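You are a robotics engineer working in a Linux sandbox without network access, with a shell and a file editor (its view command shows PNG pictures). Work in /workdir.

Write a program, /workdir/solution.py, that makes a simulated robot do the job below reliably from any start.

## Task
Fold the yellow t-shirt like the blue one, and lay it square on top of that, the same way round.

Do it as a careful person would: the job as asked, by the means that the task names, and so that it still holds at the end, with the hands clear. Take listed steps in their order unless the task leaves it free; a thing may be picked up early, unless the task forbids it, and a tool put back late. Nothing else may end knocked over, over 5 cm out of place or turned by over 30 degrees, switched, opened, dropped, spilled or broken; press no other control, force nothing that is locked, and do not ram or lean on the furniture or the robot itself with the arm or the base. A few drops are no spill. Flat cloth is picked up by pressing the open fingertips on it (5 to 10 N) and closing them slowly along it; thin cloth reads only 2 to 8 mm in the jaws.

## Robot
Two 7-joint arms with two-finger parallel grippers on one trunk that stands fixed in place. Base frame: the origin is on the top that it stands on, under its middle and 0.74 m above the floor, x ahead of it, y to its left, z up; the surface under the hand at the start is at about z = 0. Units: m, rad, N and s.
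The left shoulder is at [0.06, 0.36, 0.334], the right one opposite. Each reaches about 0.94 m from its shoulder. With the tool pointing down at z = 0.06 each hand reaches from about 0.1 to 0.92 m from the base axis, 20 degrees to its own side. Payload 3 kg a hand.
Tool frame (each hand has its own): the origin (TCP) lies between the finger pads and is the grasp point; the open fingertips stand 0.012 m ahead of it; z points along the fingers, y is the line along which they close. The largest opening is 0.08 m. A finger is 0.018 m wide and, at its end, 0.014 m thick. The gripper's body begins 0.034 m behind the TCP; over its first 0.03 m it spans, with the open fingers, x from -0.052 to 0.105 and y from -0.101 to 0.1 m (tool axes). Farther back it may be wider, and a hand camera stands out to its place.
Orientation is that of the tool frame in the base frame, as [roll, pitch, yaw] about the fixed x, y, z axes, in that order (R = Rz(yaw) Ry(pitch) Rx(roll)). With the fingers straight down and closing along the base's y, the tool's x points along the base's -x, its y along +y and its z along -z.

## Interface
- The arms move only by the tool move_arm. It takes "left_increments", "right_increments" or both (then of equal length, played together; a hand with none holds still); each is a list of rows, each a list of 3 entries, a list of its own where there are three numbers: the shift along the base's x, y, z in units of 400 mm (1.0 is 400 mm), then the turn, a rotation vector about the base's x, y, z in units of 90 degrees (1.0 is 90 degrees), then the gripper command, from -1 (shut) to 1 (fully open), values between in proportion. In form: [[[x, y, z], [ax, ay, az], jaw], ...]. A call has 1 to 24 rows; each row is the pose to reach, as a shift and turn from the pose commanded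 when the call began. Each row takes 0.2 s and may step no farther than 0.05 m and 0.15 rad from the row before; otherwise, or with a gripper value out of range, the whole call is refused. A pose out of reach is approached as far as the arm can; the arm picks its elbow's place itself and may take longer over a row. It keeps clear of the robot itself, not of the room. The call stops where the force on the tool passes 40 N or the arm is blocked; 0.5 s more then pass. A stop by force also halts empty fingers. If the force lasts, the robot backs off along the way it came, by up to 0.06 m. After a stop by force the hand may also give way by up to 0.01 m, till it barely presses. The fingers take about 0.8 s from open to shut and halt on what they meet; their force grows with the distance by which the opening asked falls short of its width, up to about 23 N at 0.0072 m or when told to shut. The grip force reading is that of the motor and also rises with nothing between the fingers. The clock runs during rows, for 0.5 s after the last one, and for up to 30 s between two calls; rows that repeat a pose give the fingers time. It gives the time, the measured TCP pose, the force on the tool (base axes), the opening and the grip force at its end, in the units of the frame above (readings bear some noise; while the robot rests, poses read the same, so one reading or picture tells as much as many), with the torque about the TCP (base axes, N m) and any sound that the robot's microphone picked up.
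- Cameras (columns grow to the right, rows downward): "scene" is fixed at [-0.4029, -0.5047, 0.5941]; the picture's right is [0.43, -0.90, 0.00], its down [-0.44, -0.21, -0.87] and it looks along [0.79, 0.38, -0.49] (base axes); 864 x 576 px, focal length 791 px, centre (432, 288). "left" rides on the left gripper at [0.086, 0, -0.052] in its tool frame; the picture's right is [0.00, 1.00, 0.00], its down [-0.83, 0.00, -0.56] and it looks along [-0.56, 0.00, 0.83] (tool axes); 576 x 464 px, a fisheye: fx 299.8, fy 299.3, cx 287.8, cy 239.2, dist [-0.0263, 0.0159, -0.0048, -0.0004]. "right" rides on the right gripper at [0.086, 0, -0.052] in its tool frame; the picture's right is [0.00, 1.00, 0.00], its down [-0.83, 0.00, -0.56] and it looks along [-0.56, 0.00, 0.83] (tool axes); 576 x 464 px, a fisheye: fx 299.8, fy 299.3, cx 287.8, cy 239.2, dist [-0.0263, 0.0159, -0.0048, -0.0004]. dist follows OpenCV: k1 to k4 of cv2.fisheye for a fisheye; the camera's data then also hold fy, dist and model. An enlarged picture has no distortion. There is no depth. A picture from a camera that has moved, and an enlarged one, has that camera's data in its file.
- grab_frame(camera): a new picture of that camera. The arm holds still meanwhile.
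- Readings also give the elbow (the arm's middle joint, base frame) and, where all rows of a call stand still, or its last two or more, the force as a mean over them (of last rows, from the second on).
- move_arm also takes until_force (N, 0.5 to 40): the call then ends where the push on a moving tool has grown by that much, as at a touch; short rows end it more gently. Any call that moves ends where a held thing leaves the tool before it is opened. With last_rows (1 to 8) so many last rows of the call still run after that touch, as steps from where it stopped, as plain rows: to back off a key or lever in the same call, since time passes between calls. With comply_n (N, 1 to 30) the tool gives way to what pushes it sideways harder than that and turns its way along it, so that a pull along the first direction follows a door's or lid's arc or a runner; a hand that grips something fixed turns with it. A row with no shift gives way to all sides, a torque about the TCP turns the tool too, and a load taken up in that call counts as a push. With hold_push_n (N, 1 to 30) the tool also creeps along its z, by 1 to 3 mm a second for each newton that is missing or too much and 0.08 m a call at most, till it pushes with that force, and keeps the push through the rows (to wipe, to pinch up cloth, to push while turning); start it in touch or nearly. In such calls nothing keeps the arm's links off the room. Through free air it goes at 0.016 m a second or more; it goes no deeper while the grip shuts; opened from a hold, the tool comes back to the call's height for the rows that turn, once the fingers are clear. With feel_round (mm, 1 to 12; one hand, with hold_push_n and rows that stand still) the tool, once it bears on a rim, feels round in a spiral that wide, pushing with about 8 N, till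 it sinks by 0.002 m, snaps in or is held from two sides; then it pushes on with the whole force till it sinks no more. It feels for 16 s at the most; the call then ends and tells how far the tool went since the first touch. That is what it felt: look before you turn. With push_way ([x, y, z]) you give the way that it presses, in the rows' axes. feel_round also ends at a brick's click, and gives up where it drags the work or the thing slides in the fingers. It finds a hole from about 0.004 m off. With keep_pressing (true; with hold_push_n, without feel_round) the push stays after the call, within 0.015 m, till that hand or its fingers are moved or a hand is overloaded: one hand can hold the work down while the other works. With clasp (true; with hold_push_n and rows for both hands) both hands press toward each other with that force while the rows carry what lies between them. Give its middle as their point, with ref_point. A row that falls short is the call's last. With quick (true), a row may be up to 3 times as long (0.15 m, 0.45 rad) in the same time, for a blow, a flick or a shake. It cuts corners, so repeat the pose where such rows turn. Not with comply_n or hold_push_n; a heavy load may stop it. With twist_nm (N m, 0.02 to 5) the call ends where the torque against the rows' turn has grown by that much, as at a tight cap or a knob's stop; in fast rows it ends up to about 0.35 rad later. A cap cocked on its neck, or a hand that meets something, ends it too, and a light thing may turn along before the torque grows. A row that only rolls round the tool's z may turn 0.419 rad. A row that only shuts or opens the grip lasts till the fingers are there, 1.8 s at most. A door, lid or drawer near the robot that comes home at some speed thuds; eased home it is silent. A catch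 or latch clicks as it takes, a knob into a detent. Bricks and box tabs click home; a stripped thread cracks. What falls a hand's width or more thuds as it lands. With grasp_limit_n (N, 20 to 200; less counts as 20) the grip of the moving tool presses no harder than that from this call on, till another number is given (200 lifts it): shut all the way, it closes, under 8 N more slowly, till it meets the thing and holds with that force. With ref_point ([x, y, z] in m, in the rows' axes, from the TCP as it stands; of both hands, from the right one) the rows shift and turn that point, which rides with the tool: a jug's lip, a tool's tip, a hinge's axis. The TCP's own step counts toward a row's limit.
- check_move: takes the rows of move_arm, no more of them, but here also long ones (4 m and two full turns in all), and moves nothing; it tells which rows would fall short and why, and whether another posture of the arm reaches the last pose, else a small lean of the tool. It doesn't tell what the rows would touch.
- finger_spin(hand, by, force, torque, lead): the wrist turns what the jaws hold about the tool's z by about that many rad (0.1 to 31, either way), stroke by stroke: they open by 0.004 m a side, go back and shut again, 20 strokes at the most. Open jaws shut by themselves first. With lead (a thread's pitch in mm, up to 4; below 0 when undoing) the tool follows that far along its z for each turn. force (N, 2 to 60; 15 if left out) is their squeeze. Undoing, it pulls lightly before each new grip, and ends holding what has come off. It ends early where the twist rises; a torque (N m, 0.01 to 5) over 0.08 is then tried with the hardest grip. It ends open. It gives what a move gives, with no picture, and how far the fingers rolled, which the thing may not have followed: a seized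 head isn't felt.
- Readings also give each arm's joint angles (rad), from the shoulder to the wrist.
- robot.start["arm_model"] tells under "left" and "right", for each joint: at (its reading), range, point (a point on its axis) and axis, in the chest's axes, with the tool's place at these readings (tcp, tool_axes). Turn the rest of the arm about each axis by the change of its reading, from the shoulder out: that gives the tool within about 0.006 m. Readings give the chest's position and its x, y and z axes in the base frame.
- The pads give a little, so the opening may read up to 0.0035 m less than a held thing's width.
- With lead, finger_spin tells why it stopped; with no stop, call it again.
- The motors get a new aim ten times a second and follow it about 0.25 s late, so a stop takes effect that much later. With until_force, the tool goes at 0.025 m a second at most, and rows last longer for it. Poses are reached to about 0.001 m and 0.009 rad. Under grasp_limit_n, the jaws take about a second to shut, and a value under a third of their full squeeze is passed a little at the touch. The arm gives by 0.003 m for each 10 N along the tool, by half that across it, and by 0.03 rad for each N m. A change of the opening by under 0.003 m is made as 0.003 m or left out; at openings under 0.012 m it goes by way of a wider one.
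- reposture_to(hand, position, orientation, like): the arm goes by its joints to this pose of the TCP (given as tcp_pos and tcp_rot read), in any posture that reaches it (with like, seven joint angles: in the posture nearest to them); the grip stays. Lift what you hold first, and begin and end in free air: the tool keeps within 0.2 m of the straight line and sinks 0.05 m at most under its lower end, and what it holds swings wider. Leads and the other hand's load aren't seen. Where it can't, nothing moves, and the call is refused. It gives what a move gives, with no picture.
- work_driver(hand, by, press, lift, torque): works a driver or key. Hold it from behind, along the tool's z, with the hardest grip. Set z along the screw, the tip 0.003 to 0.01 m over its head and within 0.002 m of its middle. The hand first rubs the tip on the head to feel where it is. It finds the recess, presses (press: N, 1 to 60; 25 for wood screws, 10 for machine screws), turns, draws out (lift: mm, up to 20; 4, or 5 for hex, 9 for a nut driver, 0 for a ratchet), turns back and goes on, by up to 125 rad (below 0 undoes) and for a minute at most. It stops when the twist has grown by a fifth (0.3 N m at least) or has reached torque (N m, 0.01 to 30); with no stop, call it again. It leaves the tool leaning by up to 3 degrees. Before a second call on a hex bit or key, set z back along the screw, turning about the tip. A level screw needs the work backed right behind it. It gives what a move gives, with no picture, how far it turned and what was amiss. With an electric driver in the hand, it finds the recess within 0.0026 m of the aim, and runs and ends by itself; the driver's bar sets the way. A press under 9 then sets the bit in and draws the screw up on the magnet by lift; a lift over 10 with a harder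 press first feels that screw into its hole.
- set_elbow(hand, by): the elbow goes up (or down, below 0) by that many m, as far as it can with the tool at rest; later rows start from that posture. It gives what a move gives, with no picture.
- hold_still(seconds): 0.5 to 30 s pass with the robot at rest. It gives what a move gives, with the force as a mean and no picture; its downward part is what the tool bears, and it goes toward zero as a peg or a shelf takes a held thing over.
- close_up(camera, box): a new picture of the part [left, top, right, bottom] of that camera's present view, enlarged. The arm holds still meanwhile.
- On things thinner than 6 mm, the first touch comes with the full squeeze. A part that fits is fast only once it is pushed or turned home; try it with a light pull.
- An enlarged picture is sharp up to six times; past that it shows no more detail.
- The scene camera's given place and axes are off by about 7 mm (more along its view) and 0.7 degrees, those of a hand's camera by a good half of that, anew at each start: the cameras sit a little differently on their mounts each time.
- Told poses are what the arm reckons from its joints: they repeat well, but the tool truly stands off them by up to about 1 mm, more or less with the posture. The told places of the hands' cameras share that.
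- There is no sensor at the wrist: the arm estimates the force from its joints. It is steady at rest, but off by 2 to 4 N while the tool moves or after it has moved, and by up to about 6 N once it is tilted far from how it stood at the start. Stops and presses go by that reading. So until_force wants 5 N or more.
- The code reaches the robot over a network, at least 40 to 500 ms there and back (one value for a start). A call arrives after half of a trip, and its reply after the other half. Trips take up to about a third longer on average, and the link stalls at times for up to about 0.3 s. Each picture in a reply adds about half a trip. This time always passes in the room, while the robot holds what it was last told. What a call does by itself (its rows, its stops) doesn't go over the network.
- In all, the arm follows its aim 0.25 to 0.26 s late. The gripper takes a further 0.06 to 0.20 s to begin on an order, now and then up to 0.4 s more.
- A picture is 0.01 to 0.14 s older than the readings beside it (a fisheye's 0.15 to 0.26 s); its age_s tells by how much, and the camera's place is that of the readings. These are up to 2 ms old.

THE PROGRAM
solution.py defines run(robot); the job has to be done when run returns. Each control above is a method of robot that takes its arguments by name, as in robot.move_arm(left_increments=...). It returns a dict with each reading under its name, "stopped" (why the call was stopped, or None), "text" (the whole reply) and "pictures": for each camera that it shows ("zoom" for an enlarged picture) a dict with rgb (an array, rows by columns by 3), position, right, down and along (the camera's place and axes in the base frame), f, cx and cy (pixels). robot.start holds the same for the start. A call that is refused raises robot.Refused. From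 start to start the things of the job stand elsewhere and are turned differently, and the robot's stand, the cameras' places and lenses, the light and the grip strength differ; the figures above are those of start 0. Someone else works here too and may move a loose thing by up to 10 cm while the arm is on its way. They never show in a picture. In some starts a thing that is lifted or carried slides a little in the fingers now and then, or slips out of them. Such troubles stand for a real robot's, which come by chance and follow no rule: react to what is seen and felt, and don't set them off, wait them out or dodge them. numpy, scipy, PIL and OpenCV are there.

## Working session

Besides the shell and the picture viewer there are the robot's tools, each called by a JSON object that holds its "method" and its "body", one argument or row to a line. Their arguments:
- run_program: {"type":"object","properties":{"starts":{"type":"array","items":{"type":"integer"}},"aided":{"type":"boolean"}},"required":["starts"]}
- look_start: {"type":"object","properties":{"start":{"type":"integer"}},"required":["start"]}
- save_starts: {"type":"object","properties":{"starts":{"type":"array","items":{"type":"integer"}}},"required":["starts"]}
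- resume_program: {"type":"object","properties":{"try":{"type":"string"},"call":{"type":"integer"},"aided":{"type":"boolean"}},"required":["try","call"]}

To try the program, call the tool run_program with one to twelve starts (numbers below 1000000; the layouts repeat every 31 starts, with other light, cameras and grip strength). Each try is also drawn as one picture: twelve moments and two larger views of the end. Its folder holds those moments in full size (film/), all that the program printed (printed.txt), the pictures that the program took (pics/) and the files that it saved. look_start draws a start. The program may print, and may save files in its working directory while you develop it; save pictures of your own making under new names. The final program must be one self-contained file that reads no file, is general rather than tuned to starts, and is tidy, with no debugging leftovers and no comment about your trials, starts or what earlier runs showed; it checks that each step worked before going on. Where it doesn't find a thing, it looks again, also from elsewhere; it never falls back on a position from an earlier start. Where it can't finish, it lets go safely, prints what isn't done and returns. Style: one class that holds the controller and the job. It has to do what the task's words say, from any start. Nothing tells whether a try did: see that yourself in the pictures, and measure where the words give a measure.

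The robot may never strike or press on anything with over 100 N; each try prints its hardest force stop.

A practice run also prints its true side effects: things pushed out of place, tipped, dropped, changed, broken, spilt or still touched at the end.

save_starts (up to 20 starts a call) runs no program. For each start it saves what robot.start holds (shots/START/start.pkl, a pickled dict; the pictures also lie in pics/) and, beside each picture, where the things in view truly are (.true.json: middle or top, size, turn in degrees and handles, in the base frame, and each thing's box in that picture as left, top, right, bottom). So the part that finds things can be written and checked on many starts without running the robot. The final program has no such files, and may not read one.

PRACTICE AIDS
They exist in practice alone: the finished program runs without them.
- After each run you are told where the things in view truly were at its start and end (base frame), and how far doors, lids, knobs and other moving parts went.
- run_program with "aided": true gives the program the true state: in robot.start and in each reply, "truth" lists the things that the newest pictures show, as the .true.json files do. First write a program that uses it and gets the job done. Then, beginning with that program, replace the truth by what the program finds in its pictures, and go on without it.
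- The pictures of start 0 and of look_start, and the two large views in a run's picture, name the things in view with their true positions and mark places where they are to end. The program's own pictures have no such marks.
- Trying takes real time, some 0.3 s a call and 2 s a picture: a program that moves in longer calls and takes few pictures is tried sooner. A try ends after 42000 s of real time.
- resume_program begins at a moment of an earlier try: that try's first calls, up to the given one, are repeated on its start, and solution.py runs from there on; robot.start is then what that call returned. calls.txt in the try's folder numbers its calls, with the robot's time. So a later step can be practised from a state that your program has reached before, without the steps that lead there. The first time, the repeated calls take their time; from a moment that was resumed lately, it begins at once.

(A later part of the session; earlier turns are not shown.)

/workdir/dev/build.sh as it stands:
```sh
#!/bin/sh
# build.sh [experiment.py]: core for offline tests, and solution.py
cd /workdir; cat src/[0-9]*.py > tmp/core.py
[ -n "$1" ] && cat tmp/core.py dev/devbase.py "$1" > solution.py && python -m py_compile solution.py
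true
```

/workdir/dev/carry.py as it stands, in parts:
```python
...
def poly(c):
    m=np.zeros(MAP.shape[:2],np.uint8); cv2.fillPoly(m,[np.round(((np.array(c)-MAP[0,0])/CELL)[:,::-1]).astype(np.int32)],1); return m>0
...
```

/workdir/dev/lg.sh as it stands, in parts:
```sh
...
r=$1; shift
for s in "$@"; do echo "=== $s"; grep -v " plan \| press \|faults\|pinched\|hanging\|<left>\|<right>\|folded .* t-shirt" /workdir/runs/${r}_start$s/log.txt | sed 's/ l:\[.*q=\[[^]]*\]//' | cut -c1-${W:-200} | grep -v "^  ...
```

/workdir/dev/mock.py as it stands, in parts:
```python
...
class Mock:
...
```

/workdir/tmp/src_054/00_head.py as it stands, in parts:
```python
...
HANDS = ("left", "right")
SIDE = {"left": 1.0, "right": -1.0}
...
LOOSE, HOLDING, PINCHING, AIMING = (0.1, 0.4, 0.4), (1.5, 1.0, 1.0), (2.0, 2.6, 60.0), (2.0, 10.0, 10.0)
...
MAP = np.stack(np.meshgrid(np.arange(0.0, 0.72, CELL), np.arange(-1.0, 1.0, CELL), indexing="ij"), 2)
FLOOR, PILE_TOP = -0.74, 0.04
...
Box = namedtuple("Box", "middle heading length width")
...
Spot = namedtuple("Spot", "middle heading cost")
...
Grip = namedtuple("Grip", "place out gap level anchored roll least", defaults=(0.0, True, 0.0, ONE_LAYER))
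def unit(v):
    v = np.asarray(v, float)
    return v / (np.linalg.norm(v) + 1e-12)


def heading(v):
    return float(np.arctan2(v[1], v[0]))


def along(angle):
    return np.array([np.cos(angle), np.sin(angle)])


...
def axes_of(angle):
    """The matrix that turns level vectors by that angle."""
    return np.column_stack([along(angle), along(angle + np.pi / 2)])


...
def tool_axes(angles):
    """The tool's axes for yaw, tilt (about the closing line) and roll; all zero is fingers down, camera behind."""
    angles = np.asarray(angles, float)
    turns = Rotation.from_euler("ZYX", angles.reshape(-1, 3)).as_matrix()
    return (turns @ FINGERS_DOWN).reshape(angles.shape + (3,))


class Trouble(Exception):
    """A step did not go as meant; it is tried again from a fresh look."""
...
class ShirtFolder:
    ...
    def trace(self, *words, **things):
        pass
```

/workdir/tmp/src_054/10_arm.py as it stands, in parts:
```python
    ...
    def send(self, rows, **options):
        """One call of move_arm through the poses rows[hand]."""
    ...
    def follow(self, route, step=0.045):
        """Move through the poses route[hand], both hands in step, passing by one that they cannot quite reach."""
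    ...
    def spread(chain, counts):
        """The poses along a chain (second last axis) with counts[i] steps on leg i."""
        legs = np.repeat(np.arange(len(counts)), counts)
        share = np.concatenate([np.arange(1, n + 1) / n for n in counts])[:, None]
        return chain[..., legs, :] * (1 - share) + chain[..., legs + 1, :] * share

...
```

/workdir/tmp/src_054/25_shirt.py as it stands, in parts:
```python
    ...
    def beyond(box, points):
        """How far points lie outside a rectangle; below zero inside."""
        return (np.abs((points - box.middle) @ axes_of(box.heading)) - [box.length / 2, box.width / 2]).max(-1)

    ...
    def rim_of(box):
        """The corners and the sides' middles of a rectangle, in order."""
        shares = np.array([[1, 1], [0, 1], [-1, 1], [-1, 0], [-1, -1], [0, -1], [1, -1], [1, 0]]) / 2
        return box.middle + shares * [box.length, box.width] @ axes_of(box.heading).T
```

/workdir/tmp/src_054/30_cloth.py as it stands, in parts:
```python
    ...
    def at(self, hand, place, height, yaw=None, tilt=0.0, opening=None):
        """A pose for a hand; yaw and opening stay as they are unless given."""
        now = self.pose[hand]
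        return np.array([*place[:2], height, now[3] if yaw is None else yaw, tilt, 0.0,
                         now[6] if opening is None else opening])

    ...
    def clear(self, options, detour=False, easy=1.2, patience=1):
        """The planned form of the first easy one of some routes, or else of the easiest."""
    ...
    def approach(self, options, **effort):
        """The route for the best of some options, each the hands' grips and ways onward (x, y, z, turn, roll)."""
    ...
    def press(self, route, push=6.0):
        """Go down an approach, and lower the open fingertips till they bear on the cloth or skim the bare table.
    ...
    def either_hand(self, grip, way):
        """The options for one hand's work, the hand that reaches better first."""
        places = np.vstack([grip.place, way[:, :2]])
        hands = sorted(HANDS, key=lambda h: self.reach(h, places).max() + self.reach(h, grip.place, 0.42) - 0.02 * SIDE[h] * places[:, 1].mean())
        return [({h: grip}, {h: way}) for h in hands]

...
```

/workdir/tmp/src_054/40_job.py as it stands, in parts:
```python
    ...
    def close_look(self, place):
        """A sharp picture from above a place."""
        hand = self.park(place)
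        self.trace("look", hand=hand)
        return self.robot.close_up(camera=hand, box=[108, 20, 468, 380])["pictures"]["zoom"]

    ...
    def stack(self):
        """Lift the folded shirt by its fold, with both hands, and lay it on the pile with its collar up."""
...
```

```bash
cd /workdir && for d in runs/03[2-7]_start* runs/054_start*; do grep -H " folding " $d/log.txt | grep -v "drawn=\[ \?-\?0\. \+-\?0\. *\]" | sed 's/runs.//; s/.log.txt//' | cut -c1-190; done; python dev/onpile.py $(for d in runs/03[2-7]_start* runs/054_start*; do grep " folding " $d/log.txt | grep -qv "drawn=\[ \?-\?0\. \+-\?0\. *\]" && echo $d | sed 's/runs.//; s/start//'; done)
```

```text
032_start31: 398.3  2547 folding lead=right drawn=[-0.216 -0.178] pile=[ 0.227 -0.597  0.077  0.208  0.171] end=[-1.369 -0.297  0.208  1.769 -0.491 -0.253]
032_start42: 391.6  2109 folding lead=right drawn=[-0.217  0.021] pile=[ 0.296 -0.456 -0.547  0.204  0.169] end=[-1.219 -0.17   0.345  1.993 -0.194 -0.367]
032_start43: 310.5  1729 folding lead=right drawn=[-0.088 -0.266] pile=[ 0.31  -0.506  0.554  0.204  0.169] end=[-0.955 -0.134  0.304  2.262 -0.35  -0.177]
032_start45: 365.4  2134 folding lead=left drawn=[-0.123  0.102] pile=[ 0.276 -0.238  0.178  0.203  0.168] end=[-1.229 -0.165  0.368  1.959 -0.444 -0.239]
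032_start50: 518.8  2675 folding lead=left drawn=[-0.195  0.043] pile=[ 0.2   -0.158  0.467  0.207  0.171] end=[-1.012 -0.282  0.289  2.177 -0.263  0.028]
034_start37: 458.7  2699 folding lead=left drawn=[-0.139  0.017] pile=[ 0.207 -0.136  0.61   0.216  0.179] end=[-1.01  -0.254  0.371  2.266 -0.368 -0.035]
034_start73: 359.8  2087 folding lead=right drawn=[-0.089  0.041] pile=[ 0.311 -0.465 -0.545  0.216  0.178] end=[-1.803 -0.128  0.334  1.4   -0.323 -0.268]
034_start90: 385.4  2206 folding lead=right drawn=[-0.209 -0.061] pile=[ 0.289 -0.54  -0.232  0.215  0.177] end=[-1.141 -0.433  0.361 -1.123  0.182  0.374]
036_start105: 376.4  1677 folding lead=right drawn=[-0.068 -0.188] pile=[ 0.317 -0.504  0.555  0.215  0.176] end=[-0.937 -0.144 -0.047  2.17  -0.246 -0.198]
036_start93: 438.2  2016 folding lead=right drawn=[-0.25  -0.202] pile=[ 0.232 -0.599  0.077  0.218  0.179] end=[-1.291 -0.366  0.458  1.965 -0.324 -0.43 ]
037_start62: 347.6  2704 folding lead=right drawn=[-0.268 -0.207] pile=[ 0.235 -0.593  0.069  0.216  0.177] end=[-0.998 -0.27   0.391  2.14  -0.303 -0.385]
054_start103: 502.2  3011 folding lead=right drawn=[-0.27  -0.209] pile=[ 0.149 -0.588  0.027  0.221  0.181] end=[-1.233 -0.158  0.222  2.004 -0.275 -0.264]
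054_start112: 442.6  3562 folding lead=left drawn=[-0.198  0.031] pile=[ 0.203 -0.155  0.465  0.216  0.177] end=[-1.2   -0.385 -0.138  2.093 -0.403 -0.035]
054_start136: 429.8  2891 folding lead=right drawn=[-0.077 -0.184] pile=[ 0.318 -0.507  0.543  0.216  0.177] end=[-1.074 -0.206  0.215  2.188 -0.261 -0.301]
```

View /workdir/tmp/a.png

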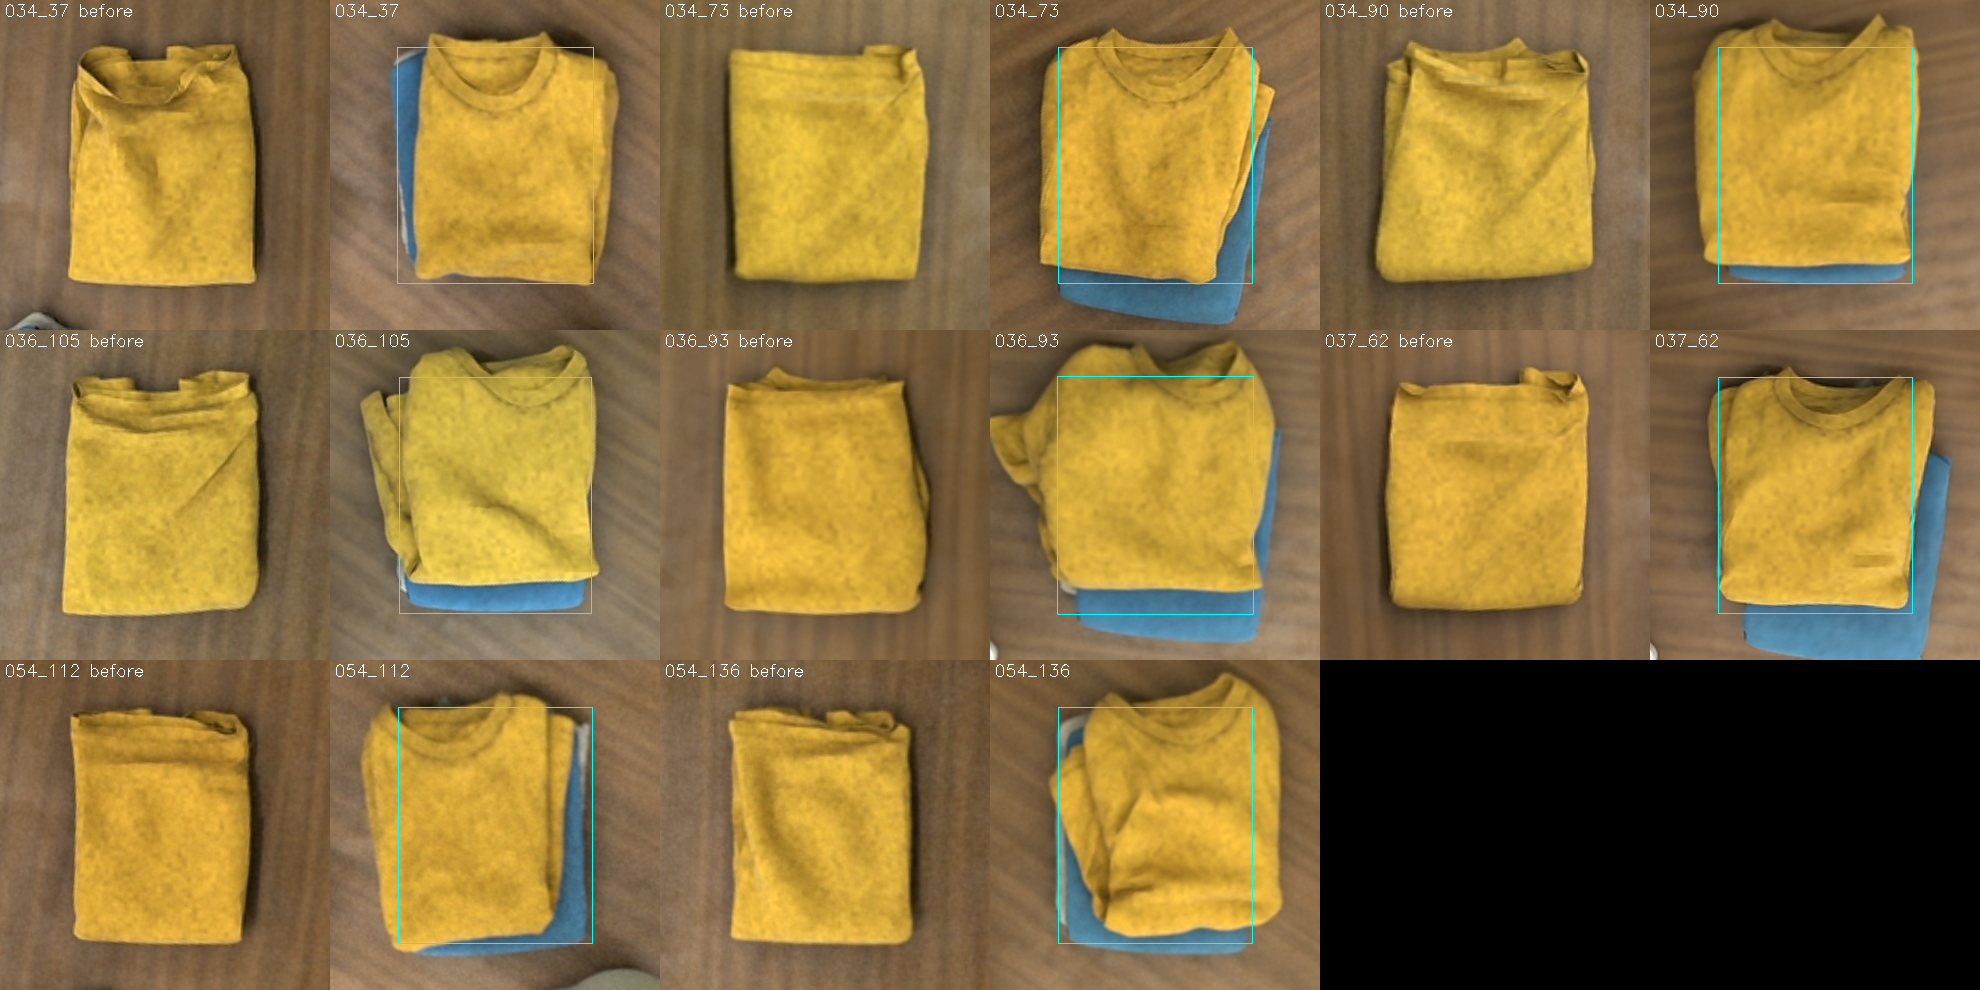

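```bash
cd /workdir; cat dev/carry.py; cat dev/mock.py; python - <<'EOF'
import json,glob
for s in range(31):
    for f in glob.glob(f'/workdir/shots/{s}/pics/*.true.json')+glob.glob(f'/workdir/surv/{s}/*.true.json'):
        pass
EOF
ls surv | head -3; grep -h " survey " tmp/dry_start*/log.txt | awk '{$1="";$2="";print}' | sort -u | cut -c1-150 | head -0; for s in $(seq 0 30); do echo -n "$s "; grep -m1 " survey " tmp/dry_start$s/log.txt | sed 's/.*table=/table=/; s/walls=[^]]*]//; s/shirt.*//'; done
```

```text
"""dry run of the carry alone, with details"""
import sys, os, time; sys.path[:0]=['/workdir/dev','/workdir']
import numpy as np, cv2
import solution as so; from mock import Mock
from solution import *
np.set_printoptions(precision=2,suppress=True,linewidth=220)
def poly(c):
    m=np.zeros(MAP.shape[:2],np.uint8); cv2.fillPoly(m,[np.round(((np.array(c)-MAP[0,0])/CELL)[:,::-1]).astype(np.int32)],1); return m>0
class Stop(Exception): pass
class S(Dev):
    def shot(s,*a,**k): pass
    def look(s,height=0):
        s.park(MAP[s.mask].mean(0)); s.shirt_at=MAP[s.mask].mean(0); s.view=None; return None,s.mask
    def trace(s,*w,**k):
        if w[0]=='plan' and hasattr(s,'seen'): s.seen.append((round(float(k['cost']),1),round(float(k['worst']),3)))
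        if w[0]=='carry': s.seen=[]
        if w[0]=='  faults' and os.environ.get('F') and hasattr(s,'seen'): print(w[1])
    def approach(s,*a,**k):
        s.route=super().approach(*a,**k); raise Stop
def one(n):
    x=S(Mock(n)); x.survey(); t=time.time()
    neck=int(os.environ.get('NECK',0)) or min((1,-1),key=lambda k:x.side_spot(k).cost)
    mid,ang,_=x.side_spot(neck); x.collar=ang+neck*np.pi/2
    x.shirt_at=np.array([mid[0]+0.095,neck*0.1]); x.mask=poly(x.rim_of(Box(x.shirt_at,x.collar,.207,.172)))
    try: x.stack()
    except Stop: pass
    except NoWay: print(n,neck,'NOWAY',x.seen); return
    r=x.route; dev={}
    for h,p in r.items():
        arm=p[2,3]; nominal=np.unwrap(np.arctan2(*(r['left'][2:,:2]-r['right'][2:,:2]).T[::-1])); yaw=p[2:,3]-nominal; yaw=(yaw+np.pi/2)%np.pi-np.pi/2
        z=tool_axes(p[:,3:6])[:,:2,2]; fr=np.stack([along(nominal-np.pi/2).T,along(nominal).T],1)*np.sign(np.cos(x.pile.heading)); c=np.einsum('nij,nj->ni',fr,z[2:])
        dev[h]=f"| {h[0]} yaw {np.abs(yaw[:10]).max():.2f} ahead {c[[4,6,7,8,9],0]} left {c[[0,2,4,7,9],1]}"
    print(n,neck,x.pile.middle,round(x.pile.heading,2),'draw',max(np.linalg.norm(r[h][-2,:2]-r[h][11,:2])*(r[h][-2,2]<.1) for h in HANDS).round(2),*dev.values(),x.seen,f'{time.time()-t:.0f}s',flush=True)
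    if os.environ.get('V'):
        chains={h:np.vstack([x.pose[h],p]) for h,p in r.items()}; k=len(chains['left'])-1
        q={h:x.foresee(h,x.spread(c,np.full(k,8))[None])[0][0,7::8] for h,c in chains.items()}
        for i in range(k): print(i,*(f"{r[h][i,:6]} {q[h][i].round(1)}" for h in HANDS))
if __name__=='__main__':
    for n in map(int,sys.argv[1:]): one(n)
"""offline stand-in for the robot: kinematics only"""
import sys, pickle; sys.path.insert(0,'/workdir/dev')
import numpy as np, kin
from scipy.spatial.transform import Rotation as Rot
class Mock:
    class Refused(Exception): pass
    def __init__(s, start):
        s.n = start
        s.start = pickle.load(open(f'/workdir/shots/{start}/start.pkl','rb'))
        s.q = {h: np.array(s.start[h+'_joint angles'])[None] for h in ('left','right')}; s.t = 0; s.hist=[]
    def reply(s):
        r = dict(stopped=None, time=s.t, text='')
        for h, sd in (('left',1),('right',-1)):
            _,_,t,R = kin.fk(s.q[h], sd)
            r[h+'_tcp_pos']=t[0].tolist(); r[h+'_tcp_rot']=Rot.from_matrix(R[0]).as_euler('xyz').tolist(); r[h+'_joint angles']=s.q[h][0].tolist()
            r[h+'_width']=0.006; r[h+'_ft_force']=[0,0,max(0,(0.018-t[0][2])*3000)]; r[h+'_grip_force']=20
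        return r
    def move_arm(s, **kw):
        for h, sd in (('left',1),('right',-1)):
            rows = kw.get(h+'_increments')
            if not rows: continue
            _,_,t,R = kin.fk(s.q[h], sd); last=(np.zeros(3),Rot.identity())
            for sh, tu, j in rows:
                sh=np.array(sh)*.4; tu=Rot.from_rotvec(np.array(tu)*np.pi/2)
                assert np.linalg.norm(sh-last[0])<=(.15 if kw.get('quick') else .05) and (tu*last[1].inv()).magnitude()<=(.45 if kw.get('quick') else .15), 'step'
                last=(sh,tu)
                p=t[0]+sh
                if kw.get('until_force'): p[2]=max(p[2],0.014)
                s.q[h]=kin.ik(s.q[h],sd,p,tu.as_matrix()@R[0])
            n=len(rows)
        s.t += .2*n+.7
        return s.reply()
    def reposture_to(s, hand, position, orientation, like):
        s.q[hand]=kin.ik(np.array(like,float), 1 if hand=='left' else -1, np.array(position), Rot.from_euler('xyz',orientation).as_matrix(), it=20); s.t+=2
        return s.reply()
    def hold_still(s, seconds): s.t+=seconds; return s.reply()
    def grab_frame(s, camera):
        import glob, vis
        p = vis.load(f'/workdir/surv/{s.n}/{camera}.png')
        return dict(pictures={camera: p}, time=s.t, truth=s.truth)
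    def close_up(s, camera, box):
        r = s.grab_frame(camera); r['pictures']['zoom'] = r['pictures'][camera]; return r
    truth = [dict(name='yellow', own_corners=[[.25,-.6,0],[.48,-.55,0],[.48,-.2,0],[.1,-.3,0]], neck=[.3,-.18,0], top_z=0.01)]
0
1
10
0 table=[ 0.654 -0.926  0.476]  pile=[ 0.224 -0.601  0.077  0.217  0.178] 
1 table=[ 0.52  -0.826  0.564]  pile=[ 0.274  0.134 -3.     0.213  0.18 ] 
2 table=[ 0.508 -0.73   0.678]  pile=[0.297 0.302 2.607 0.218 0.181] 
3 table=[ 0.512 -0.826  0.57 ]  pile=[0.334 0.114 3.071 0.215 0.18 ] 
4 table=[ 0.512 -0.724  0.672]  pile=[ 0.297  0.243 -2.756  0.214  0.179] 
5 table=[ 0.51  -0.728  0.676]  pile=[0.309 0.237 2.988 0.213 0.178] 
6 table=[ 0.658 -0.618  0.78 ]  pile=[ 0.209 -0.148  0.611  0.212  0.181] 
7 table=[ 0.508 -0.724  0.672]  pile=[ 0.329  0.235 -3.047  0.217  0.181] 
8 table=[ 0.51  -0.832  0.576]  pile=[ 0.258  0.113 -2.912  0.212  0.179] 
9 table=[ 0.506 -0.73   0.67 ]  pile=[ 0.356  0.289 -3.003  0.215  0.178] 
10 table=[ 0.658 -0.928  0.48 ]  pile=[ 0.155 -0.593  0.033  0.216  0.177] 
11 table=[ 0.652 -0.91   0.486]  pile=[ 0.296 -0.459 -0.541  0.21   0.173] 
12 table=[ 0.66  -0.924  0.482]  pile=[ 0.318 -0.505  0.552  0.215  0.175] 
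13 table=[ 0.664 -0.718  0.674]  pile=[ 0.303 -0.221 -0.132  0.213  0.178] 
14 table=[ 0.66  -0.622  0.78 ]  pile=[ 0.281 -0.239  0.16   0.215  0.179] 
15 table=[ 0.516 -0.738  0.662]  pile=[0.29  0.212 2.808 0.213 0.178] 
16 table=[ 0.508 -0.726  0.67 ]  pile=[ 0.318  0.323 -3.138  0.213  0.178] 
17 table=[ 0.51  -0.73   0.662]  pile=[ 0.314  0.307 -2.953  0.213  0.176] 
18 table=[ 0.514 -0.822  0.572]  pile=[ 0.345  0.227 -3.01   0.212  0.177] 
19 table=[ 0.602 -0.566  0.826]  pile=[ 0.193 -0.148  0.455  0.215  0.182] 
20 table=[ 0.658 -0.82   0.576]  pile=[ 0.255 -0.5    0.311  0.217  0.178] 
21 table=[ 0.512 -0.834  0.566]  pile=[0.214 0.156 3.084 0.21  0.176] 
22 table=[ 0.508 -0.83   0.576]  pile=[0.277 0.232 3.036 0.215 0.18 ] 
23 table=[ 0.51  -0.832  0.566]  pile=[0.241 0.167 2.702 0.213 0.179] 
24 table=[ 0.516 -0.732  0.674]  pile=[ 0.302  0.18  -2.589  0.215  0.181] 
25 table=[ 0.466 -0.874  0.528]  pile=[0.218 0.166 2.608 0.216 0.182] 
26 table=[ 0.656 -0.712  0.676]  pile=[ 0.317 -0.329  0.303  0.215  0.176] 
27 table=[ 0.51  -0.826  0.566]  pile=[0.276 0.176 3.087 0.209 0.176] 
28 table=[ 0.656 -0.914  0.478]  pile=[ 0.285 -0.54  -0.23   0.214  0.175] 
29 table=[ 0.512 -0.822  0.57 ]  pile=[0.229 0.07  2.589 0.214 0.181] 
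30 table=[ 0.512 -0.728  0.668]  pile=[ 0.354  0.296 -2.961  0.213  0.177] 
```

```bash
cd /workdir && cat > dev/laymap.py <<'EOF'
"""cost of a direct lay over pile places"""
import sys; sys.path[:0]=['/workdir/dev','/workdir']
from carry import *
class T(S):
    def survey(s):
        if not hasattr(s,'fake'): return super().survey()
        s.pile=s.fake; s.room=np.minimum(np.maximum(s.beyond(s.pile,MAP),0),1)
    def find_pile(s,p): return s.fake if hasattr(s,'fake') else super().find_pile(p)
    def staging(s,half,hang,bite):
        home=Spot(s.pile.middle+((bite-hang)/2-.01)*along(s.pile.heading),s.pile.heading,0.0)
        return [(home,lead,home) for lead in sorted(HANDS,key=lambda h:-SIDE[h]*home.middle[1])][:1]
    def take(s,*o,**k): k['patience']=4; return super().take(*o,**k)
def cell(n,neck,px,py,h):
    x=T(Mock(n)); x.survey(); x.fake=Box(np.array([px,py]),h,.215,.178)
    x.collar=neck*np.pi/2; x.shirt_at=np.array([0.34,neck*0.1]); x.mask=poly(x.rim_of(Box(x.shirt_at,x.collar,.207,.172)))
    try: x.stack()
    except Stop: pass
    except NoWay: return '      --       '
    z=[tool_axes(x.route[k][11,3:6])[:2,2]@along(h) for k in HANDS]
    return f"{min(x.seen)[0]:4.0f} {z[0]:+.1f} {z[1]:+.1f} "
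if __name__=='__main__':
    n,neck,h=int(sys.argv[1]),int(sys.argv[2]),float(sys.argv[3]); xs=eval(sys.argv[4]); ys=eval(sys.argv[5])
    out=f'layout {n} neck {neck} heading {h}  y={ys}\n'
    for px in xs: out+=f'{px:.2f} '+'|'.join(cell(n,neck,px,py,h) for py in ys)+'\n'
    print(out)
EOF
export OMP_NUM_THREADS=1 OPENBLAS_NUM_THREADS=1; time ( python dev/laymap.py 0 1 0.05 "(.25,.3,.35,.4)" "(-.3,-.4,-.45,-.5,-.55)" & python dev/laymap.py 12 1 0.5 "(.25,.3,.35,.4)" "(-.15,-.25,-.35,-.42,-.48)"; wait )
```

```text
Still running in the background as job /tmp/bash_jobs.1000/34f82b382289 (pid 11406).
```

```bash
cat /tmp/bash_jobs.1000/34f82b382289/stdout /tmp/bash_jobs.1000/34f82b382289/stderr; ps aux | grep laymap | head
```

```text
agent    11569  0.0  0.0   4320  2668 ?        S    09:19   0:00 grep laymap
```

```bash
cat /tmp/bash_jobs.1000/34f82b382289/stdout; which py-spy; kill -INT 11410 11411; sleep 2; tail -30 /tmp/bash_jobs.1000/34f82b382289/stderr
```

```text
layout 12 neck 1 heading 0.5  y=(-0.15, -0.25, -0.35, -0.42, -0.48)
0.25   53 +0.0 -0.6 |  25 +0.1 -0.4 |      --       |      --       |      --       
0.30   18 +0.4 -0.5 |  11 -0.0 -0.2 |   2 -0.6 +0.0 |  18 -0.5 +0.6 |  45 -0.7 +0.4 
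0.35    8 +0.4 -0.1 |  26 +0.2 +0.3 |   7 -0.1 +0.2 |   2 -0.4 +0.2 |  17 -0.5 +0.5 
0.40    6 +0.4 +0.1 |   4 +0.4 +0.0 |   4 +0.1 +0.3 |   5 +0.0 +0.4 |  10 +0.0 +0.1 

which: no py-spy in (/usr/local/sbin:/usr/local/bin:/usr/sbin:/usr/bin:/sbin:/bin)
bash: kill: (11411) - No such process
```

```bash
cd /workdir && pkill -f laymap; cat /tmp/bash_jobs.1000/34f82b382289/stdout | tail -7; cat > dev/e18.py <<'EOF'


PUSHING = (30.0, 2.0, 60.0)


class P(Dev):
    late = True

    def report(self, tag):
        self.trace('---', tag)
        p = self.find_pile(self.close_look(self.pile.middle))
        self.trace('seen', pile=np.hstack(p) if p else None, expected=np.hstack(self.pile))
        self.pile = p or self.pile

    def push_pile(self, shift):
        way, distance = unit(shift), np.linalg.norm(shift)
        start = self.pile.middle - (np.abs(way @ axes_of(self.pile.heading)) @ self.pile[2:] / 2 + 0.015) * way
        stations = [(-0.035, 0.08), (-0.03, 0.019), (distance, 0.019), (distance - 0.025, 0.025), (distance - 0.03, 0.1)]
        self.pile = self.pile._replace(middle=self.pile.middle + shift)
        self.room = np.maximum(self.beyond(self.pile, MAP), 0)
        routes = [({h: [self.at(h, start + ahead * way, z, heading(-way), 0.6, 0.08) for ahead, z in stations]},
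                   [LOOSE, HOLDING, PUSHING, PUSHING, HOLDING, HOLDING]) for h in HANDS[::-1]]
        route = self.clear(routes, True, 3.0, 2)
        self.trace('route', {h: np.round(p[:, :6], 2).tolist() for h, p in route.items()})
        self.follow({h: poses[:2] for h, poses in route.items()})
        if self.send({h: self.spread(poses[1:3], [8]) for h, poses in route.items()}, until_force=8)["stopped"]:
            raise Trouble("something stands under a hand")
        self.follow({h: poses[3:4] for h, poses in route.items()}, 0.012)
        self.trace('film')
        self.follow({h: poses[4:] for h, poses in route.items()}, 0.02)

    def slide_pile(self, goal):
        legs = [axis * (axis @ (goal - self.pile.middle)) for axis in axes_of(self.pile.heading).T]
        for leg in sorted(legs, key=lambda leg: -leg[0]):
            if np.linalg.norm(leg) > 0.02:
                self.push_pile(leg)
                self.report('pushed')

    def drag(self, shift, push):
        grip = Grip(self.pile.middle, unit(shift), 0.06, PILE_TOP + 0.002)
        way = np.array([(*(grip.place + shift), PILE_TOP + 0.018, 0), (*(grip.place + shift), PILE_TOP + 0.06, 0)])
        route = self.approach(self.either_hand(grip, way))
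        self.press(route, push)
        h, = route
        self.send({h: self.pose[h] + np.outer(np.linspace(0, 1, 13)[1:], [*shift, 0, 0, 0, 0, 0])})
        self.trace('state', 'dragged')
        self.follow({h: self.pose[h][None] + [0, 0, 0.06, 0, 0, 0, 0]})
        self.report('dragged')


def run(robot):
    x = P(robot)
    x.survey()
    x.report('start')
    home, axes = x.pile.middle, axes_of(x.pile.heading)
    n = x.S % 31
    try:
        if n in (14, 13):
            x.drag(axes @ [0.05, 0], 18 if n == 14 else 6)
        else:
            x.slide_pile(home + axes @ {0: (0.15, 0.14), 10: (0.22, 0.14), 12: (0.09, 0), 19: (0, -0.22), 6: (0, -0.25), 20: (0.14, 0)}[n])
        x.slide_pile(home)
    except Trouble as e:
        print('TROUBLE', e)
EOF
dev/build.sh dev/e18.py
```

```text
layout 12 neck 1 heading 0.5  y=(-0.15, -0.25, -0.35, -0.42, -0.48)
0.25   53 +0.0 -0.6 |  25 +0.1 -0.4 |      --       |      --       |      --       
0.30   18 +0.4 -0.5 |  11 -0.0 -0.2 |   2 -0.6 +0.0 |  18 -0.5 +0.6 |  45 -0.7 +0.4 
0.35    8 +0.4 -0.1 |  26 +0.2 +0.3 |   7 -0.1 +0.2 |   2 -0.4 +0.2 |  17 -0.5 +0.5 
0.40    6 +0.4 +0.1 |   4 +0.4 +0.0 |   4 +0.1 +0.3 |   5 +0.0 +0.4 |  10 +0.0 +0.1 
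```

{"method": "run_program", "body": {
  "starts": [0,10,12,19,6,14],
  "aided": true
}}

```text
start 0: the program ran to its end; ended at 22 s after 10 calls; force stops 1, the hardest at 44 N; side effects: sh pile is still touched; picture: runs/055_start0/film.png
truly, at the start (base frame, m): yellow t-shirt middle [0.261, -0.151, 0.022], its own corners (two of the hem, then the upper outer ends) [[0.22, -0.189, 0.003], [0.263, -0.144, 0.002], [0.311, -0.2, 0.001], [0.184, -0.055, 0.002]], the middle of its top edge [0.294, -0.104, 0.002], 22% lying open; folded blue t-shirt middle [0.232, -0.598, 0.031], turned -87.0 degrees; folded white t-shirt middle [0.244, -0.592, 0.01], turned -89.0 degrees
truly, at the end (base frame, m): yellow t-shirt middle [0.261, -0.151, 0.022], its own corners (two of the hem, then the upper outer ends) [[0.22, -0.189, 0.003], [0.263, -0.144, 0.002], [0.311, -0.2, 0.001], [0.184, -0.055, 0.002]], the middle of its top edge [0.294, -0.104, 0.002], 22% lying open; folded blue t-shirt middle [0.248, -0.595, 0.031], turned -85.0 degrees; folded white t-shirt middle [0.256, -0.589, 0.01], turned -88.0 degrees
TROUBLE stopped in row 7 (right hand): the force on the tool passed its limit at 44 N (the readings are from after the stop); the commanded pose is now the measured one

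start 10: the program ran to its end; ended at 24 s after 10 calls; force stops 1, the hardest at 58 N; side effects: sh pile was pushed out of place; picture: runs/055_start10/film.png
truly, at the start (base frame, m): yellow t-shirt middle [0.23, -0.141, 0.022], its own corners (two of the hem, then the upper outer ends) [[0.183, -0.17, 0.003], [0.233, -0.135, 0.002], [0.27, -0.198, 0.001], [0.172, -0.032, 0.002]], the middle of its top edge [0.271, -0.1, 0.002], 22% lying open; folded blue t-shirt middle [0.155, -0.588, 0.031], turned -90.0 degrees; folded white t-shirt middle [0.165, -0.585, 0.01], turned -92.0 degrees
truly, at the end (base frame, m): yellow t-shirt middle [0.23, -0.141, 0.022], its own corners (two of the hem, then the upper outer ends) [[0.183, -0.17, 0.003], [0.233, -0.135, 0.002], [0.27, -0.198, 0.001], [0.172, -0.032, 0.002]], the middle of its top edge [0.271, -0.1, 0.002], 22% lying open; folded white t-shirt middle [0.218, -0.576, 0.01], turned -89.0 degrees; folded blue t-shirt middle [0.218, -0.581, 0.031], turned -87.0 degrees
TROUBLE stopped in row 10 (right hand): the force on the tool passed its limit at 58 N (the readings are from after the stop); the commanded pose is now the measured one

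start 12: the program ran to its end; ended at 23 s after 11 calls; force stops 1, the hardest at 44 N; side effects: sh pile is still touched; picture: runs/055_start12/film.png
truly, at the start (base frame, m): yellow t-shirt middle [0.18, -0.157, 0.022], its own corners (two of the hem, then the upper outer ends) [[0.124, -0.16, 0.003], [0.186, -0.153, 0.002], [0.188, -0.227, 0.001], [0.181, -0.034, 0.002]], the middle of its top edge [0.235, -0.141, 0.002], 22% lying open; folded blue t-shirt middle [0.317, -0.504, 0.031], turned -59.0 degrees; folded white t-shirt middle [0.323, -0.499, 0.01], turned -62.0 degrees
truly, at the end (base frame, m): yellow t-shirt middle [0.18, -0.157, 0.022], its own corners (two of the hem, then the upper outer ends) [[0.124, -0.16, 0.003], [0.186, -0.153, 0.002], [0.188, -0.227, 0.001], [0.181, -0.034, 0.002]], the middle of its top edge [0.235, -0.141, 0.002], 22% lying open; folded white t-shirt middle [0.342, -0.483, 0.01], turned -60.0 degrees; folded blue t-shirt middle [0.342, -0.485, 0.031], turned -58.0 degrees
TROUBLE stopped in row 7 (right hand): the force on the tool passed its limit at 44 N (the readings are from after the stop); the commanded pose is now the measured one

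start 19: the program ran to its end; ended at 21 s after 9 calls; force stops 1, the hardest at 40 N; side effects: sh pile was pushed out of place; picture: runs/055_start19/film.png
truly, at the start (base frame, m): yellow t-shirt middle [0.187, 0.121, 0.022], its own corners (two of the hem, then the upper outer ends) [[0.133, 0.111, 0.003], [0.193, 0.125, 0.002], [0.204, 0.053, 0.001], [0.173, 0.243, 0.002]], the middle of its top edge [0.24, 0.143, 0.002], 22% lying open; wooden peg middle [0.466, 0.69, 0.012], turned -87.0 degrees; wooden peg middle [0.49, 0.69, 0.012], turned 88.0 degrees; peg tin middle [0.49, 0.69, 0.018], turned -90.0 degrees; wooden peg middle [0.513, 0.69, 0.012], turned -92.0 degrees
truly, at the end (base frame, m): yellow t-shirt middle [0.187, 0.121, 0.022], its own corners (two of the hem, then the upper outer ends) [[0.133, 0.111, 0.003], [0.193, 0.125, 0.002], [0.204, 0.053, 0.001], [0.173, 0.243, 0.002]], the middle of its top edge [0.24, 0.143, 0.002], 22% lying open; folded white t-shirt middle [0.297, -0.314, 0.01], turned -66.0 degrees; folded blue t-shirt middle [0.289, -0.318, 0.031], turned -63.0 degrees
TROUBLE stopped in row 20 (right hand): the force on the tool passed its limit at 40 N (the readings are from after the stop); the commanded pose is now the measured one

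start 6: the program ran to its end; ended at 42 s after 19 calls; force stops 1, the hardest at 40 N; side effects: sh pile was pushed out of place; picture: runs/055_start6/film.png
truly, at the start (base frame, m): yellow t-shirt middle [0.17, 0.088, 0.022], its own corners (two of the hem, then the upper outer ends) [[0.12, 0.064, 0.003], [0.174, 0.094, 0.002], [0.203, 0.026, 0.001], [0.124, 0.202, 0.002]], the middle of its top edge [0.215, 0.124, 0.002], 22% lying open; wooden peg middle [0.516, 0.64, 0.012], turned -87.0 degrees; wooden peg middle [0.54, 0.64, 0.012], turned 88.0 degrees; peg tin middle [0.54, 0.64, 0.018], turned -90.0 degrees; wooden peg middle [0.563, 0.64, 0.012], turned -92.0 degrees; folded blue t-shirt middle [0.207, -0.14, 0.031], turned -55.0 degrees; folded white t-shirt middle [0.212, -0.135, 0.01], turned -58.0 degrees
truly, at the end (base frame, m): yellow t-shirt middle [0.17, 0.088, 0.022], its own corners (two of the hem, then the upper outer ends) [[0.12, 0.064, 0.003], [0.174, 0.094, 0.002], [0.203, 0.026, 0.001], [0.124, 0.202, 0.002]], the middle of its top edge [0.215, 0.124, 0.002], 22% lying open; folded blue t-shirt middle [0.302, -0.279, 0.031], turned -51.0 degrees; folded white t-shirt middle [0.308, -0.276, 0.01], turned -52.0 degrees
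TROUBLE stopped in row 13 (right hand): the force on the tool passed its limit at 40 N (the readings are from after the stop); the commanded pose is now the measured one

start 14: the program ran to its end; ended at 43 s after 29 calls; force stops 0; side effects: none; picture: runs/055_start14/film.png
truly, at the start (base frame, m): yellow t-shirt middle [0.194, 0.1, 0.022], its own corners (two of the hem, then the upper outer ends) [[0.144, 0.076, 0.003], [0.198, 0.106, 0.002], [0.228, 0.039, 0.001], [0.148, 0.214, 0.002]], the middle of its top edge [0.239, 0.136, 0.002], 22% lying open; wooden peg middle [0.516, 0.64, 0.012], turned -87.0 degrees; wooden peg middle [0.54, 0.64, 0.012], turned 88.0 degrees; peg tin middle [0.54, 0.64, 0.018], turned -90.0 degrees; wooden peg middle [0.563, 0.64, 0.012], turned -92.0 degrees
truly, at the end (base frame, m): yellow t-shirt middle [0.194, 0.1, 0.022], its own corners (two of the hem, then the upper outer ends) [[0.144, 0.076, 0.003], [0.198, 0.106, 0.002], [0.228, 0.039, 0.001], [0.148, 0.214, 0.002]], the middle of its top edge [0.239, 0.136, 0.002], 22% lying open
```

```bash
cd /workdir; for s in 0 10 12 19 6 14; do echo == $s; grep -v "faults\|cross\| plan " runs/055_start$s/log.txt | cut -c1-330; done; ls runs/055_start0 runs/055_start0/film; tail -2 runs/055_start0/calls.txt | cut -c1-300
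```

```text
== 0
   3.5     5 survey table=[ 0.652 -0.928  0.476] walls=[-0.2    0.652 -0.948  0.496] pile=[ 0.223 -0.601  0.072  0.218  0.177] shirt=[ 0.244 -0.143]
   3.5     5 --- start
   7.7     9 seen pile=[ 0.223 -0.597  0.062  0.22   0.18 ] expected=[ 0.223 -0.601  0.072  0.218  0.177]
   7.7    10 route {'right': [[0.27, -0.7, 0.3, -2.52, 0.6, -0.08], [0.06, -0.61, 0.08, -3.03, 0.69, -0.1], [0.07, -0.61, 0.02, -3.08, 0.62, -0.0], [0.25, -0.6, 0.02, -3.08, 0.62, -0.0], [0.22, -0.6, 0.02, -3.06, 0.65, -0.06], [0.22, -0.6, 0.1, -3.02, 0.7, -0.2]]}
  22.0    17 STOP stopped in row 7 (right hand): the force on the tool passed its limit at 44 N (the readings are from after the stop); the commanded pose is 
== 10
   3.4     4 survey table=[ 0.658 -0.928  0.48 ] walls=[-0.2    0.658 -0.948  0.5  ] pile=[ 0.156 -0.593  0.033  0.216  0.177] shirt=[ 0.223 -0.137]
   3.4     4 --- start
   8.8     8 seen pile=[ 0.156 -0.591  0.023  0.219  0.179] expected=[ 0.156 -0.593  0.033  0.216  0.177]
   8.8    10 route {'right': [[0.24, -0.72, 0.3, -2.37, 0.82, -0.29], [-0.0, -0.59, 0.08, -3.08, 0.7, -0.3], [0.0, -0.59, 0.02, -3.12, 0.69, -0.0], [0.25, -0.59, 0.02, -3.12, 0.63, -0.0], [0.23, -0.59, 0.02, -3.09, 0.67, -0.08], [0.22, -0.59, 0.1, -3.05, 0.71, -0.26]]}
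  23.4    19 STOP stopped in row 10 (right hand): the force on the tool passed its limit at 58 N (the readings are from after the stop); the commanded pose is
== 12
   3.2     5 survey table=[ 0.66  -0.924  0.484] walls=[-0.2    0.66  -0.944  0.504] pile=[ 0.318 -0.505  0.55   0.215  0.176] shirt=[ 0.178 -0.15 ]
   3.2     5 --- start
  10.4    10 seen pile=[ 0.319 -0.505  0.546  0.216  0.177] expected=[ 0.318 -0.505  0.55   0.215  0.176]
  10.4    10 route {'right': [[0.36, -0.62, 0.3, -2.19, 0.54, -0.01], [0.18, -0.59, 0.08, -2.57, 0.65, -0.06], [0.19, -0.58, 0.02, -2.6, 0.61, -0.0], [0.29, -0.52, 0.02, -2.6, 0.62, -0.0], [0.27, -0.53, 0.02, -2.58, 0.65, -0.06], [0.27, -0.54, 0.1, -2.55, 0.7, -0.18]]}
  22.7    18 STOP stopped in row 7 (right hand): the force on the tool passed its limit at 44 N (the readings are from after the stop); the commanded pose is 
== 19
   2.9     5 survey table=[ 0.602 -0.564  0.824] walls=[-0.2    0.602 -0.584  0.844] pile=[ 0.195 -0.146  0.458  0.215  0.182] shirt=[0.174 0.117]
   2.9     5 --- start
   5.9     7 seen pile=[ 0.196 -0.147  0.469  0.217  0.178] expected=[ 0.195 -0.146  0.458  0.215  0.182]
   5.9    10 route {'right': [[0.28, -0.03, 0.3, 1.71, 0.39, 0.0], [0.13, -0.02, 0.08, 2.16, 0.0, -0.05], [0.14, -0.03, 0.02, 2.04, -0.04, -0.0], [0.25, -0.25, 0.02, 2.04, 0.68, 0.0], [0.24, -0.23, 0.02, 2.02, 0.71, 0.04], [0.23, -0.22, 0.1, 2.0, 0.77, 0.11]]}
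  20.5    20 STOP stopped in row 20 (right hand): the force on the tool passed its limit at 40 N (the readings are from after the stop); the commanded pose is
== 6
   3.0     5 survey table=[ 0.658 -0.618  0.78 ] walls=[-0.2    0.658 -0.638  0.8  ] pile=[ 0.209 -0.148  0.612  0.212  0.181] shirt=[0.17  0.093]
   3.0     5 --- start
   6.7     8 seen pile=[ 0.21  -0.144  0.625  0.214  0.177] expected=[ 0.209 -0.148  0.612  0.212  0.181]
   6.7     9 route {'right': [[0.29, -0.03, 0.3, 1.79, 0.36, -0.02], [0.13, -0.03, 0.08, 2.19, 0.08, -0.0], [0.13, -0.04, 0.02, 2.2, 0.11, -0.0], [0.3, -0.26, 0.02, 2.2, 0.62, 0.0], [0.28, -0.24, 0.02, 2.16, 0.66, 0.08], [0.28, -0.24, 0.1, 2.15, 0.77, 0.11]]}
  21.9    36     folded white t-shirt [0.368, -0.345, 0.01] {'yaw': -57.0}
  21.9    36     folded blue t-shirt [0.363, -0.351, 0.031] {'yaw': -54.0}
  21.9    37     folded white t-shirt [0.368, -0.345, 0.01] {'yaw': -57.0}
  21.9    37     folded blue t-shirt [0.363, -0.351, 0.031] {'yaw': -54.0}
  21.9    37     folded white t-shirt [0.368, -0.345, 0.01] {'yaw': -57.0}
  21.9    37     folded blue t-shirt [0.363, -0.351, 0.031] {'yaw': -54.0}
  21.9    37 state film l:[ 0.38   0.34   0.52  -0.002  0.345 -0.004] F[1.0, -0.4, -0.3] w=0.0801 q=[-0.3, -0.5, 0.3, 2.0, 0.1, 2.0, -0.1] r:[ 0.296 -0.263  0.018  2.208  0.626  0.007] F[1.2, 0.8, -0.3] w=0.0801 q=[1.1, 0.3, -0.5, 2.9, -1.5, 0.5, -0.0]
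  25.4    39 --- pushed
  30.6    43 seen pile=[ 0.363 -0.354  0.641  0.214  0.175] expected=[ 0.357 -0.346  0.625  0.214  0.177]
  30.6    44 route {'right': [[0.46, -0.41, 0.3, -0.79, 0.48, -0.0], [0.45, -0.46, 0.08, -0.93, 0.6, -0.0], [0.44, -0.46, 0.02, -0.93, 0.6, 0.0], [0.27, -0.23, 0.02, -0.93, 0.61, -0.0], [0.28, -0.25, 0.02, -0.93, 0.62, -0.01], [0.29, -0.25, 0.1, -0.91, 0.67, -0.05]]}
  42.2    52 STOP stopped in row 13 (right hand): the force on the tool passed its limit at 40 N (the readings are from after the stop); the commanded pose is
== 14
   3.2     4 survey table=[ 0.662 -0.622  0.78 ] walls=[-0.2    0.662 -0.642  0.8  ] pile=[ 0.281 -0.239  0.162  0.214  0.179] shirt=[0.179 0.101]
   3.2     4 --- start
   6.2     8 seen pile=[ 0.281 -0.236  0.169  0.216  0.178] expected=[ 0.281 -0.239  0.162  0.214  0.179]
  14.8    12 press z=[56.6] push=[1.6] gave=[0.8]
  15.8    13 press z=[53.5] push=[1.8] gave=[0.7]
  16.8    14 press z=[51.5] push=[3.8] gave=[1.7]
  17.9    16 press z=[49.1] push=[5.9] gave=[2.3]
  18.9    18 press z=[47.9] push=[10.9] gave=[4.1]
  20.0    19 press z=[47.4] push=[15.8] gave=[6.6]
  23.0    24 state dragged l:[ 0.328 -0.23   0.048 -1.4   -0.004 -0.002] F[-8.0, 0.9, 11.6] w=0.0594 q=[0.7, 0.8, 0.4, 1.8, -0.5, 0.7, 0.0] r:[ 0.36  -0.239  0.52  -0.002  0.351 -0.004] F[-0.1, -2.7, 3.4] w=0.0801 q=[0.3, -0.5, -0.0, 2.0, 0.1, 1.9, 0.3]
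  24.1    26 --- dragged
  28.6    30 seen pile=[ 0.32  -0.232  0.171  0.215  0.177] expected=[ 0.281 -0.236  0.169  0.216  0.178]
  28.6    31 route {'right': [[0.43, -0.22, 0.3, 0.15, 0.48, -0.0], [0.48, -0.2, 0.08, 0.17, 0.6, 0.0], [0.47, -0.21, 0.02, 0.17, 0.6, 0.0], [0.4, -0.22, 0.02, 0.17, 0.6, 0.0], [0.43, -0.21, 0.02, 0.17, 0.6, 0.0], [0.43, -0.21, 0.1, 0.17, 0.6, 0.0]]}
  37.1    37     folded white t-shirt [0.284, -0.227, 0.01] {'yaw': -80.0}
  37.1    37     folded blue t-shirt [0.274, -0.239, 0.031] {'yaw': -78.0}
  37.1    38     folded white t-shirt [0.284, -0.227, 0.01] {'yaw': -80.0}
  37.1    38     folded blue t-shirt [0.274, -0.239, 0.031] {'yaw': -78.0}
  37.1    38     folded white t-shirt [0.284, -0.227, 0.01] {'yaw': -80.0}
  37.1    38     folded blue t-shirt [0.274, -0.239, 0.031] {'yaw': -78.0}
  37.1    38 state film l:[ 0.38   0.34   0.52  -0.002  0.351 -0.001] F[-0.3, 0.0, 0.9] w=0.0788 q=[-0.1, -0.5, 0.1, 2.0, 0.0, 1.9, 0.0] r:[ 0.404 -0.216  0.021  0.173  0.601 -0.002] F[6.5, -0.7, 8.7] w=0.0799 q=[0.3, 0.5, 0.0, 2.4, 0.1, 0.9, 0.1]
  39.5    40 --- pushed
  42.5    43 seen pile=[ 0.278 -0.241  0.222  0.215  0.177] expected=[ 0.282 -0.238  0.171  0.215  0.177]
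runs/055_start0:
calls.txt
film
film.png
log.txt
pics
printed.txt
solution.py

runs/055_start0/film:
00_0s.png
01_0s.png
02_8s.png
03_8s.png
04_8s.png
05_13s.png
06_13s.png
07_20s.png
08_20s.png
09_20s.png
10_22s.png
11_22s.png
9 20.1 s move_arm
10 22.0 s move_arm
```

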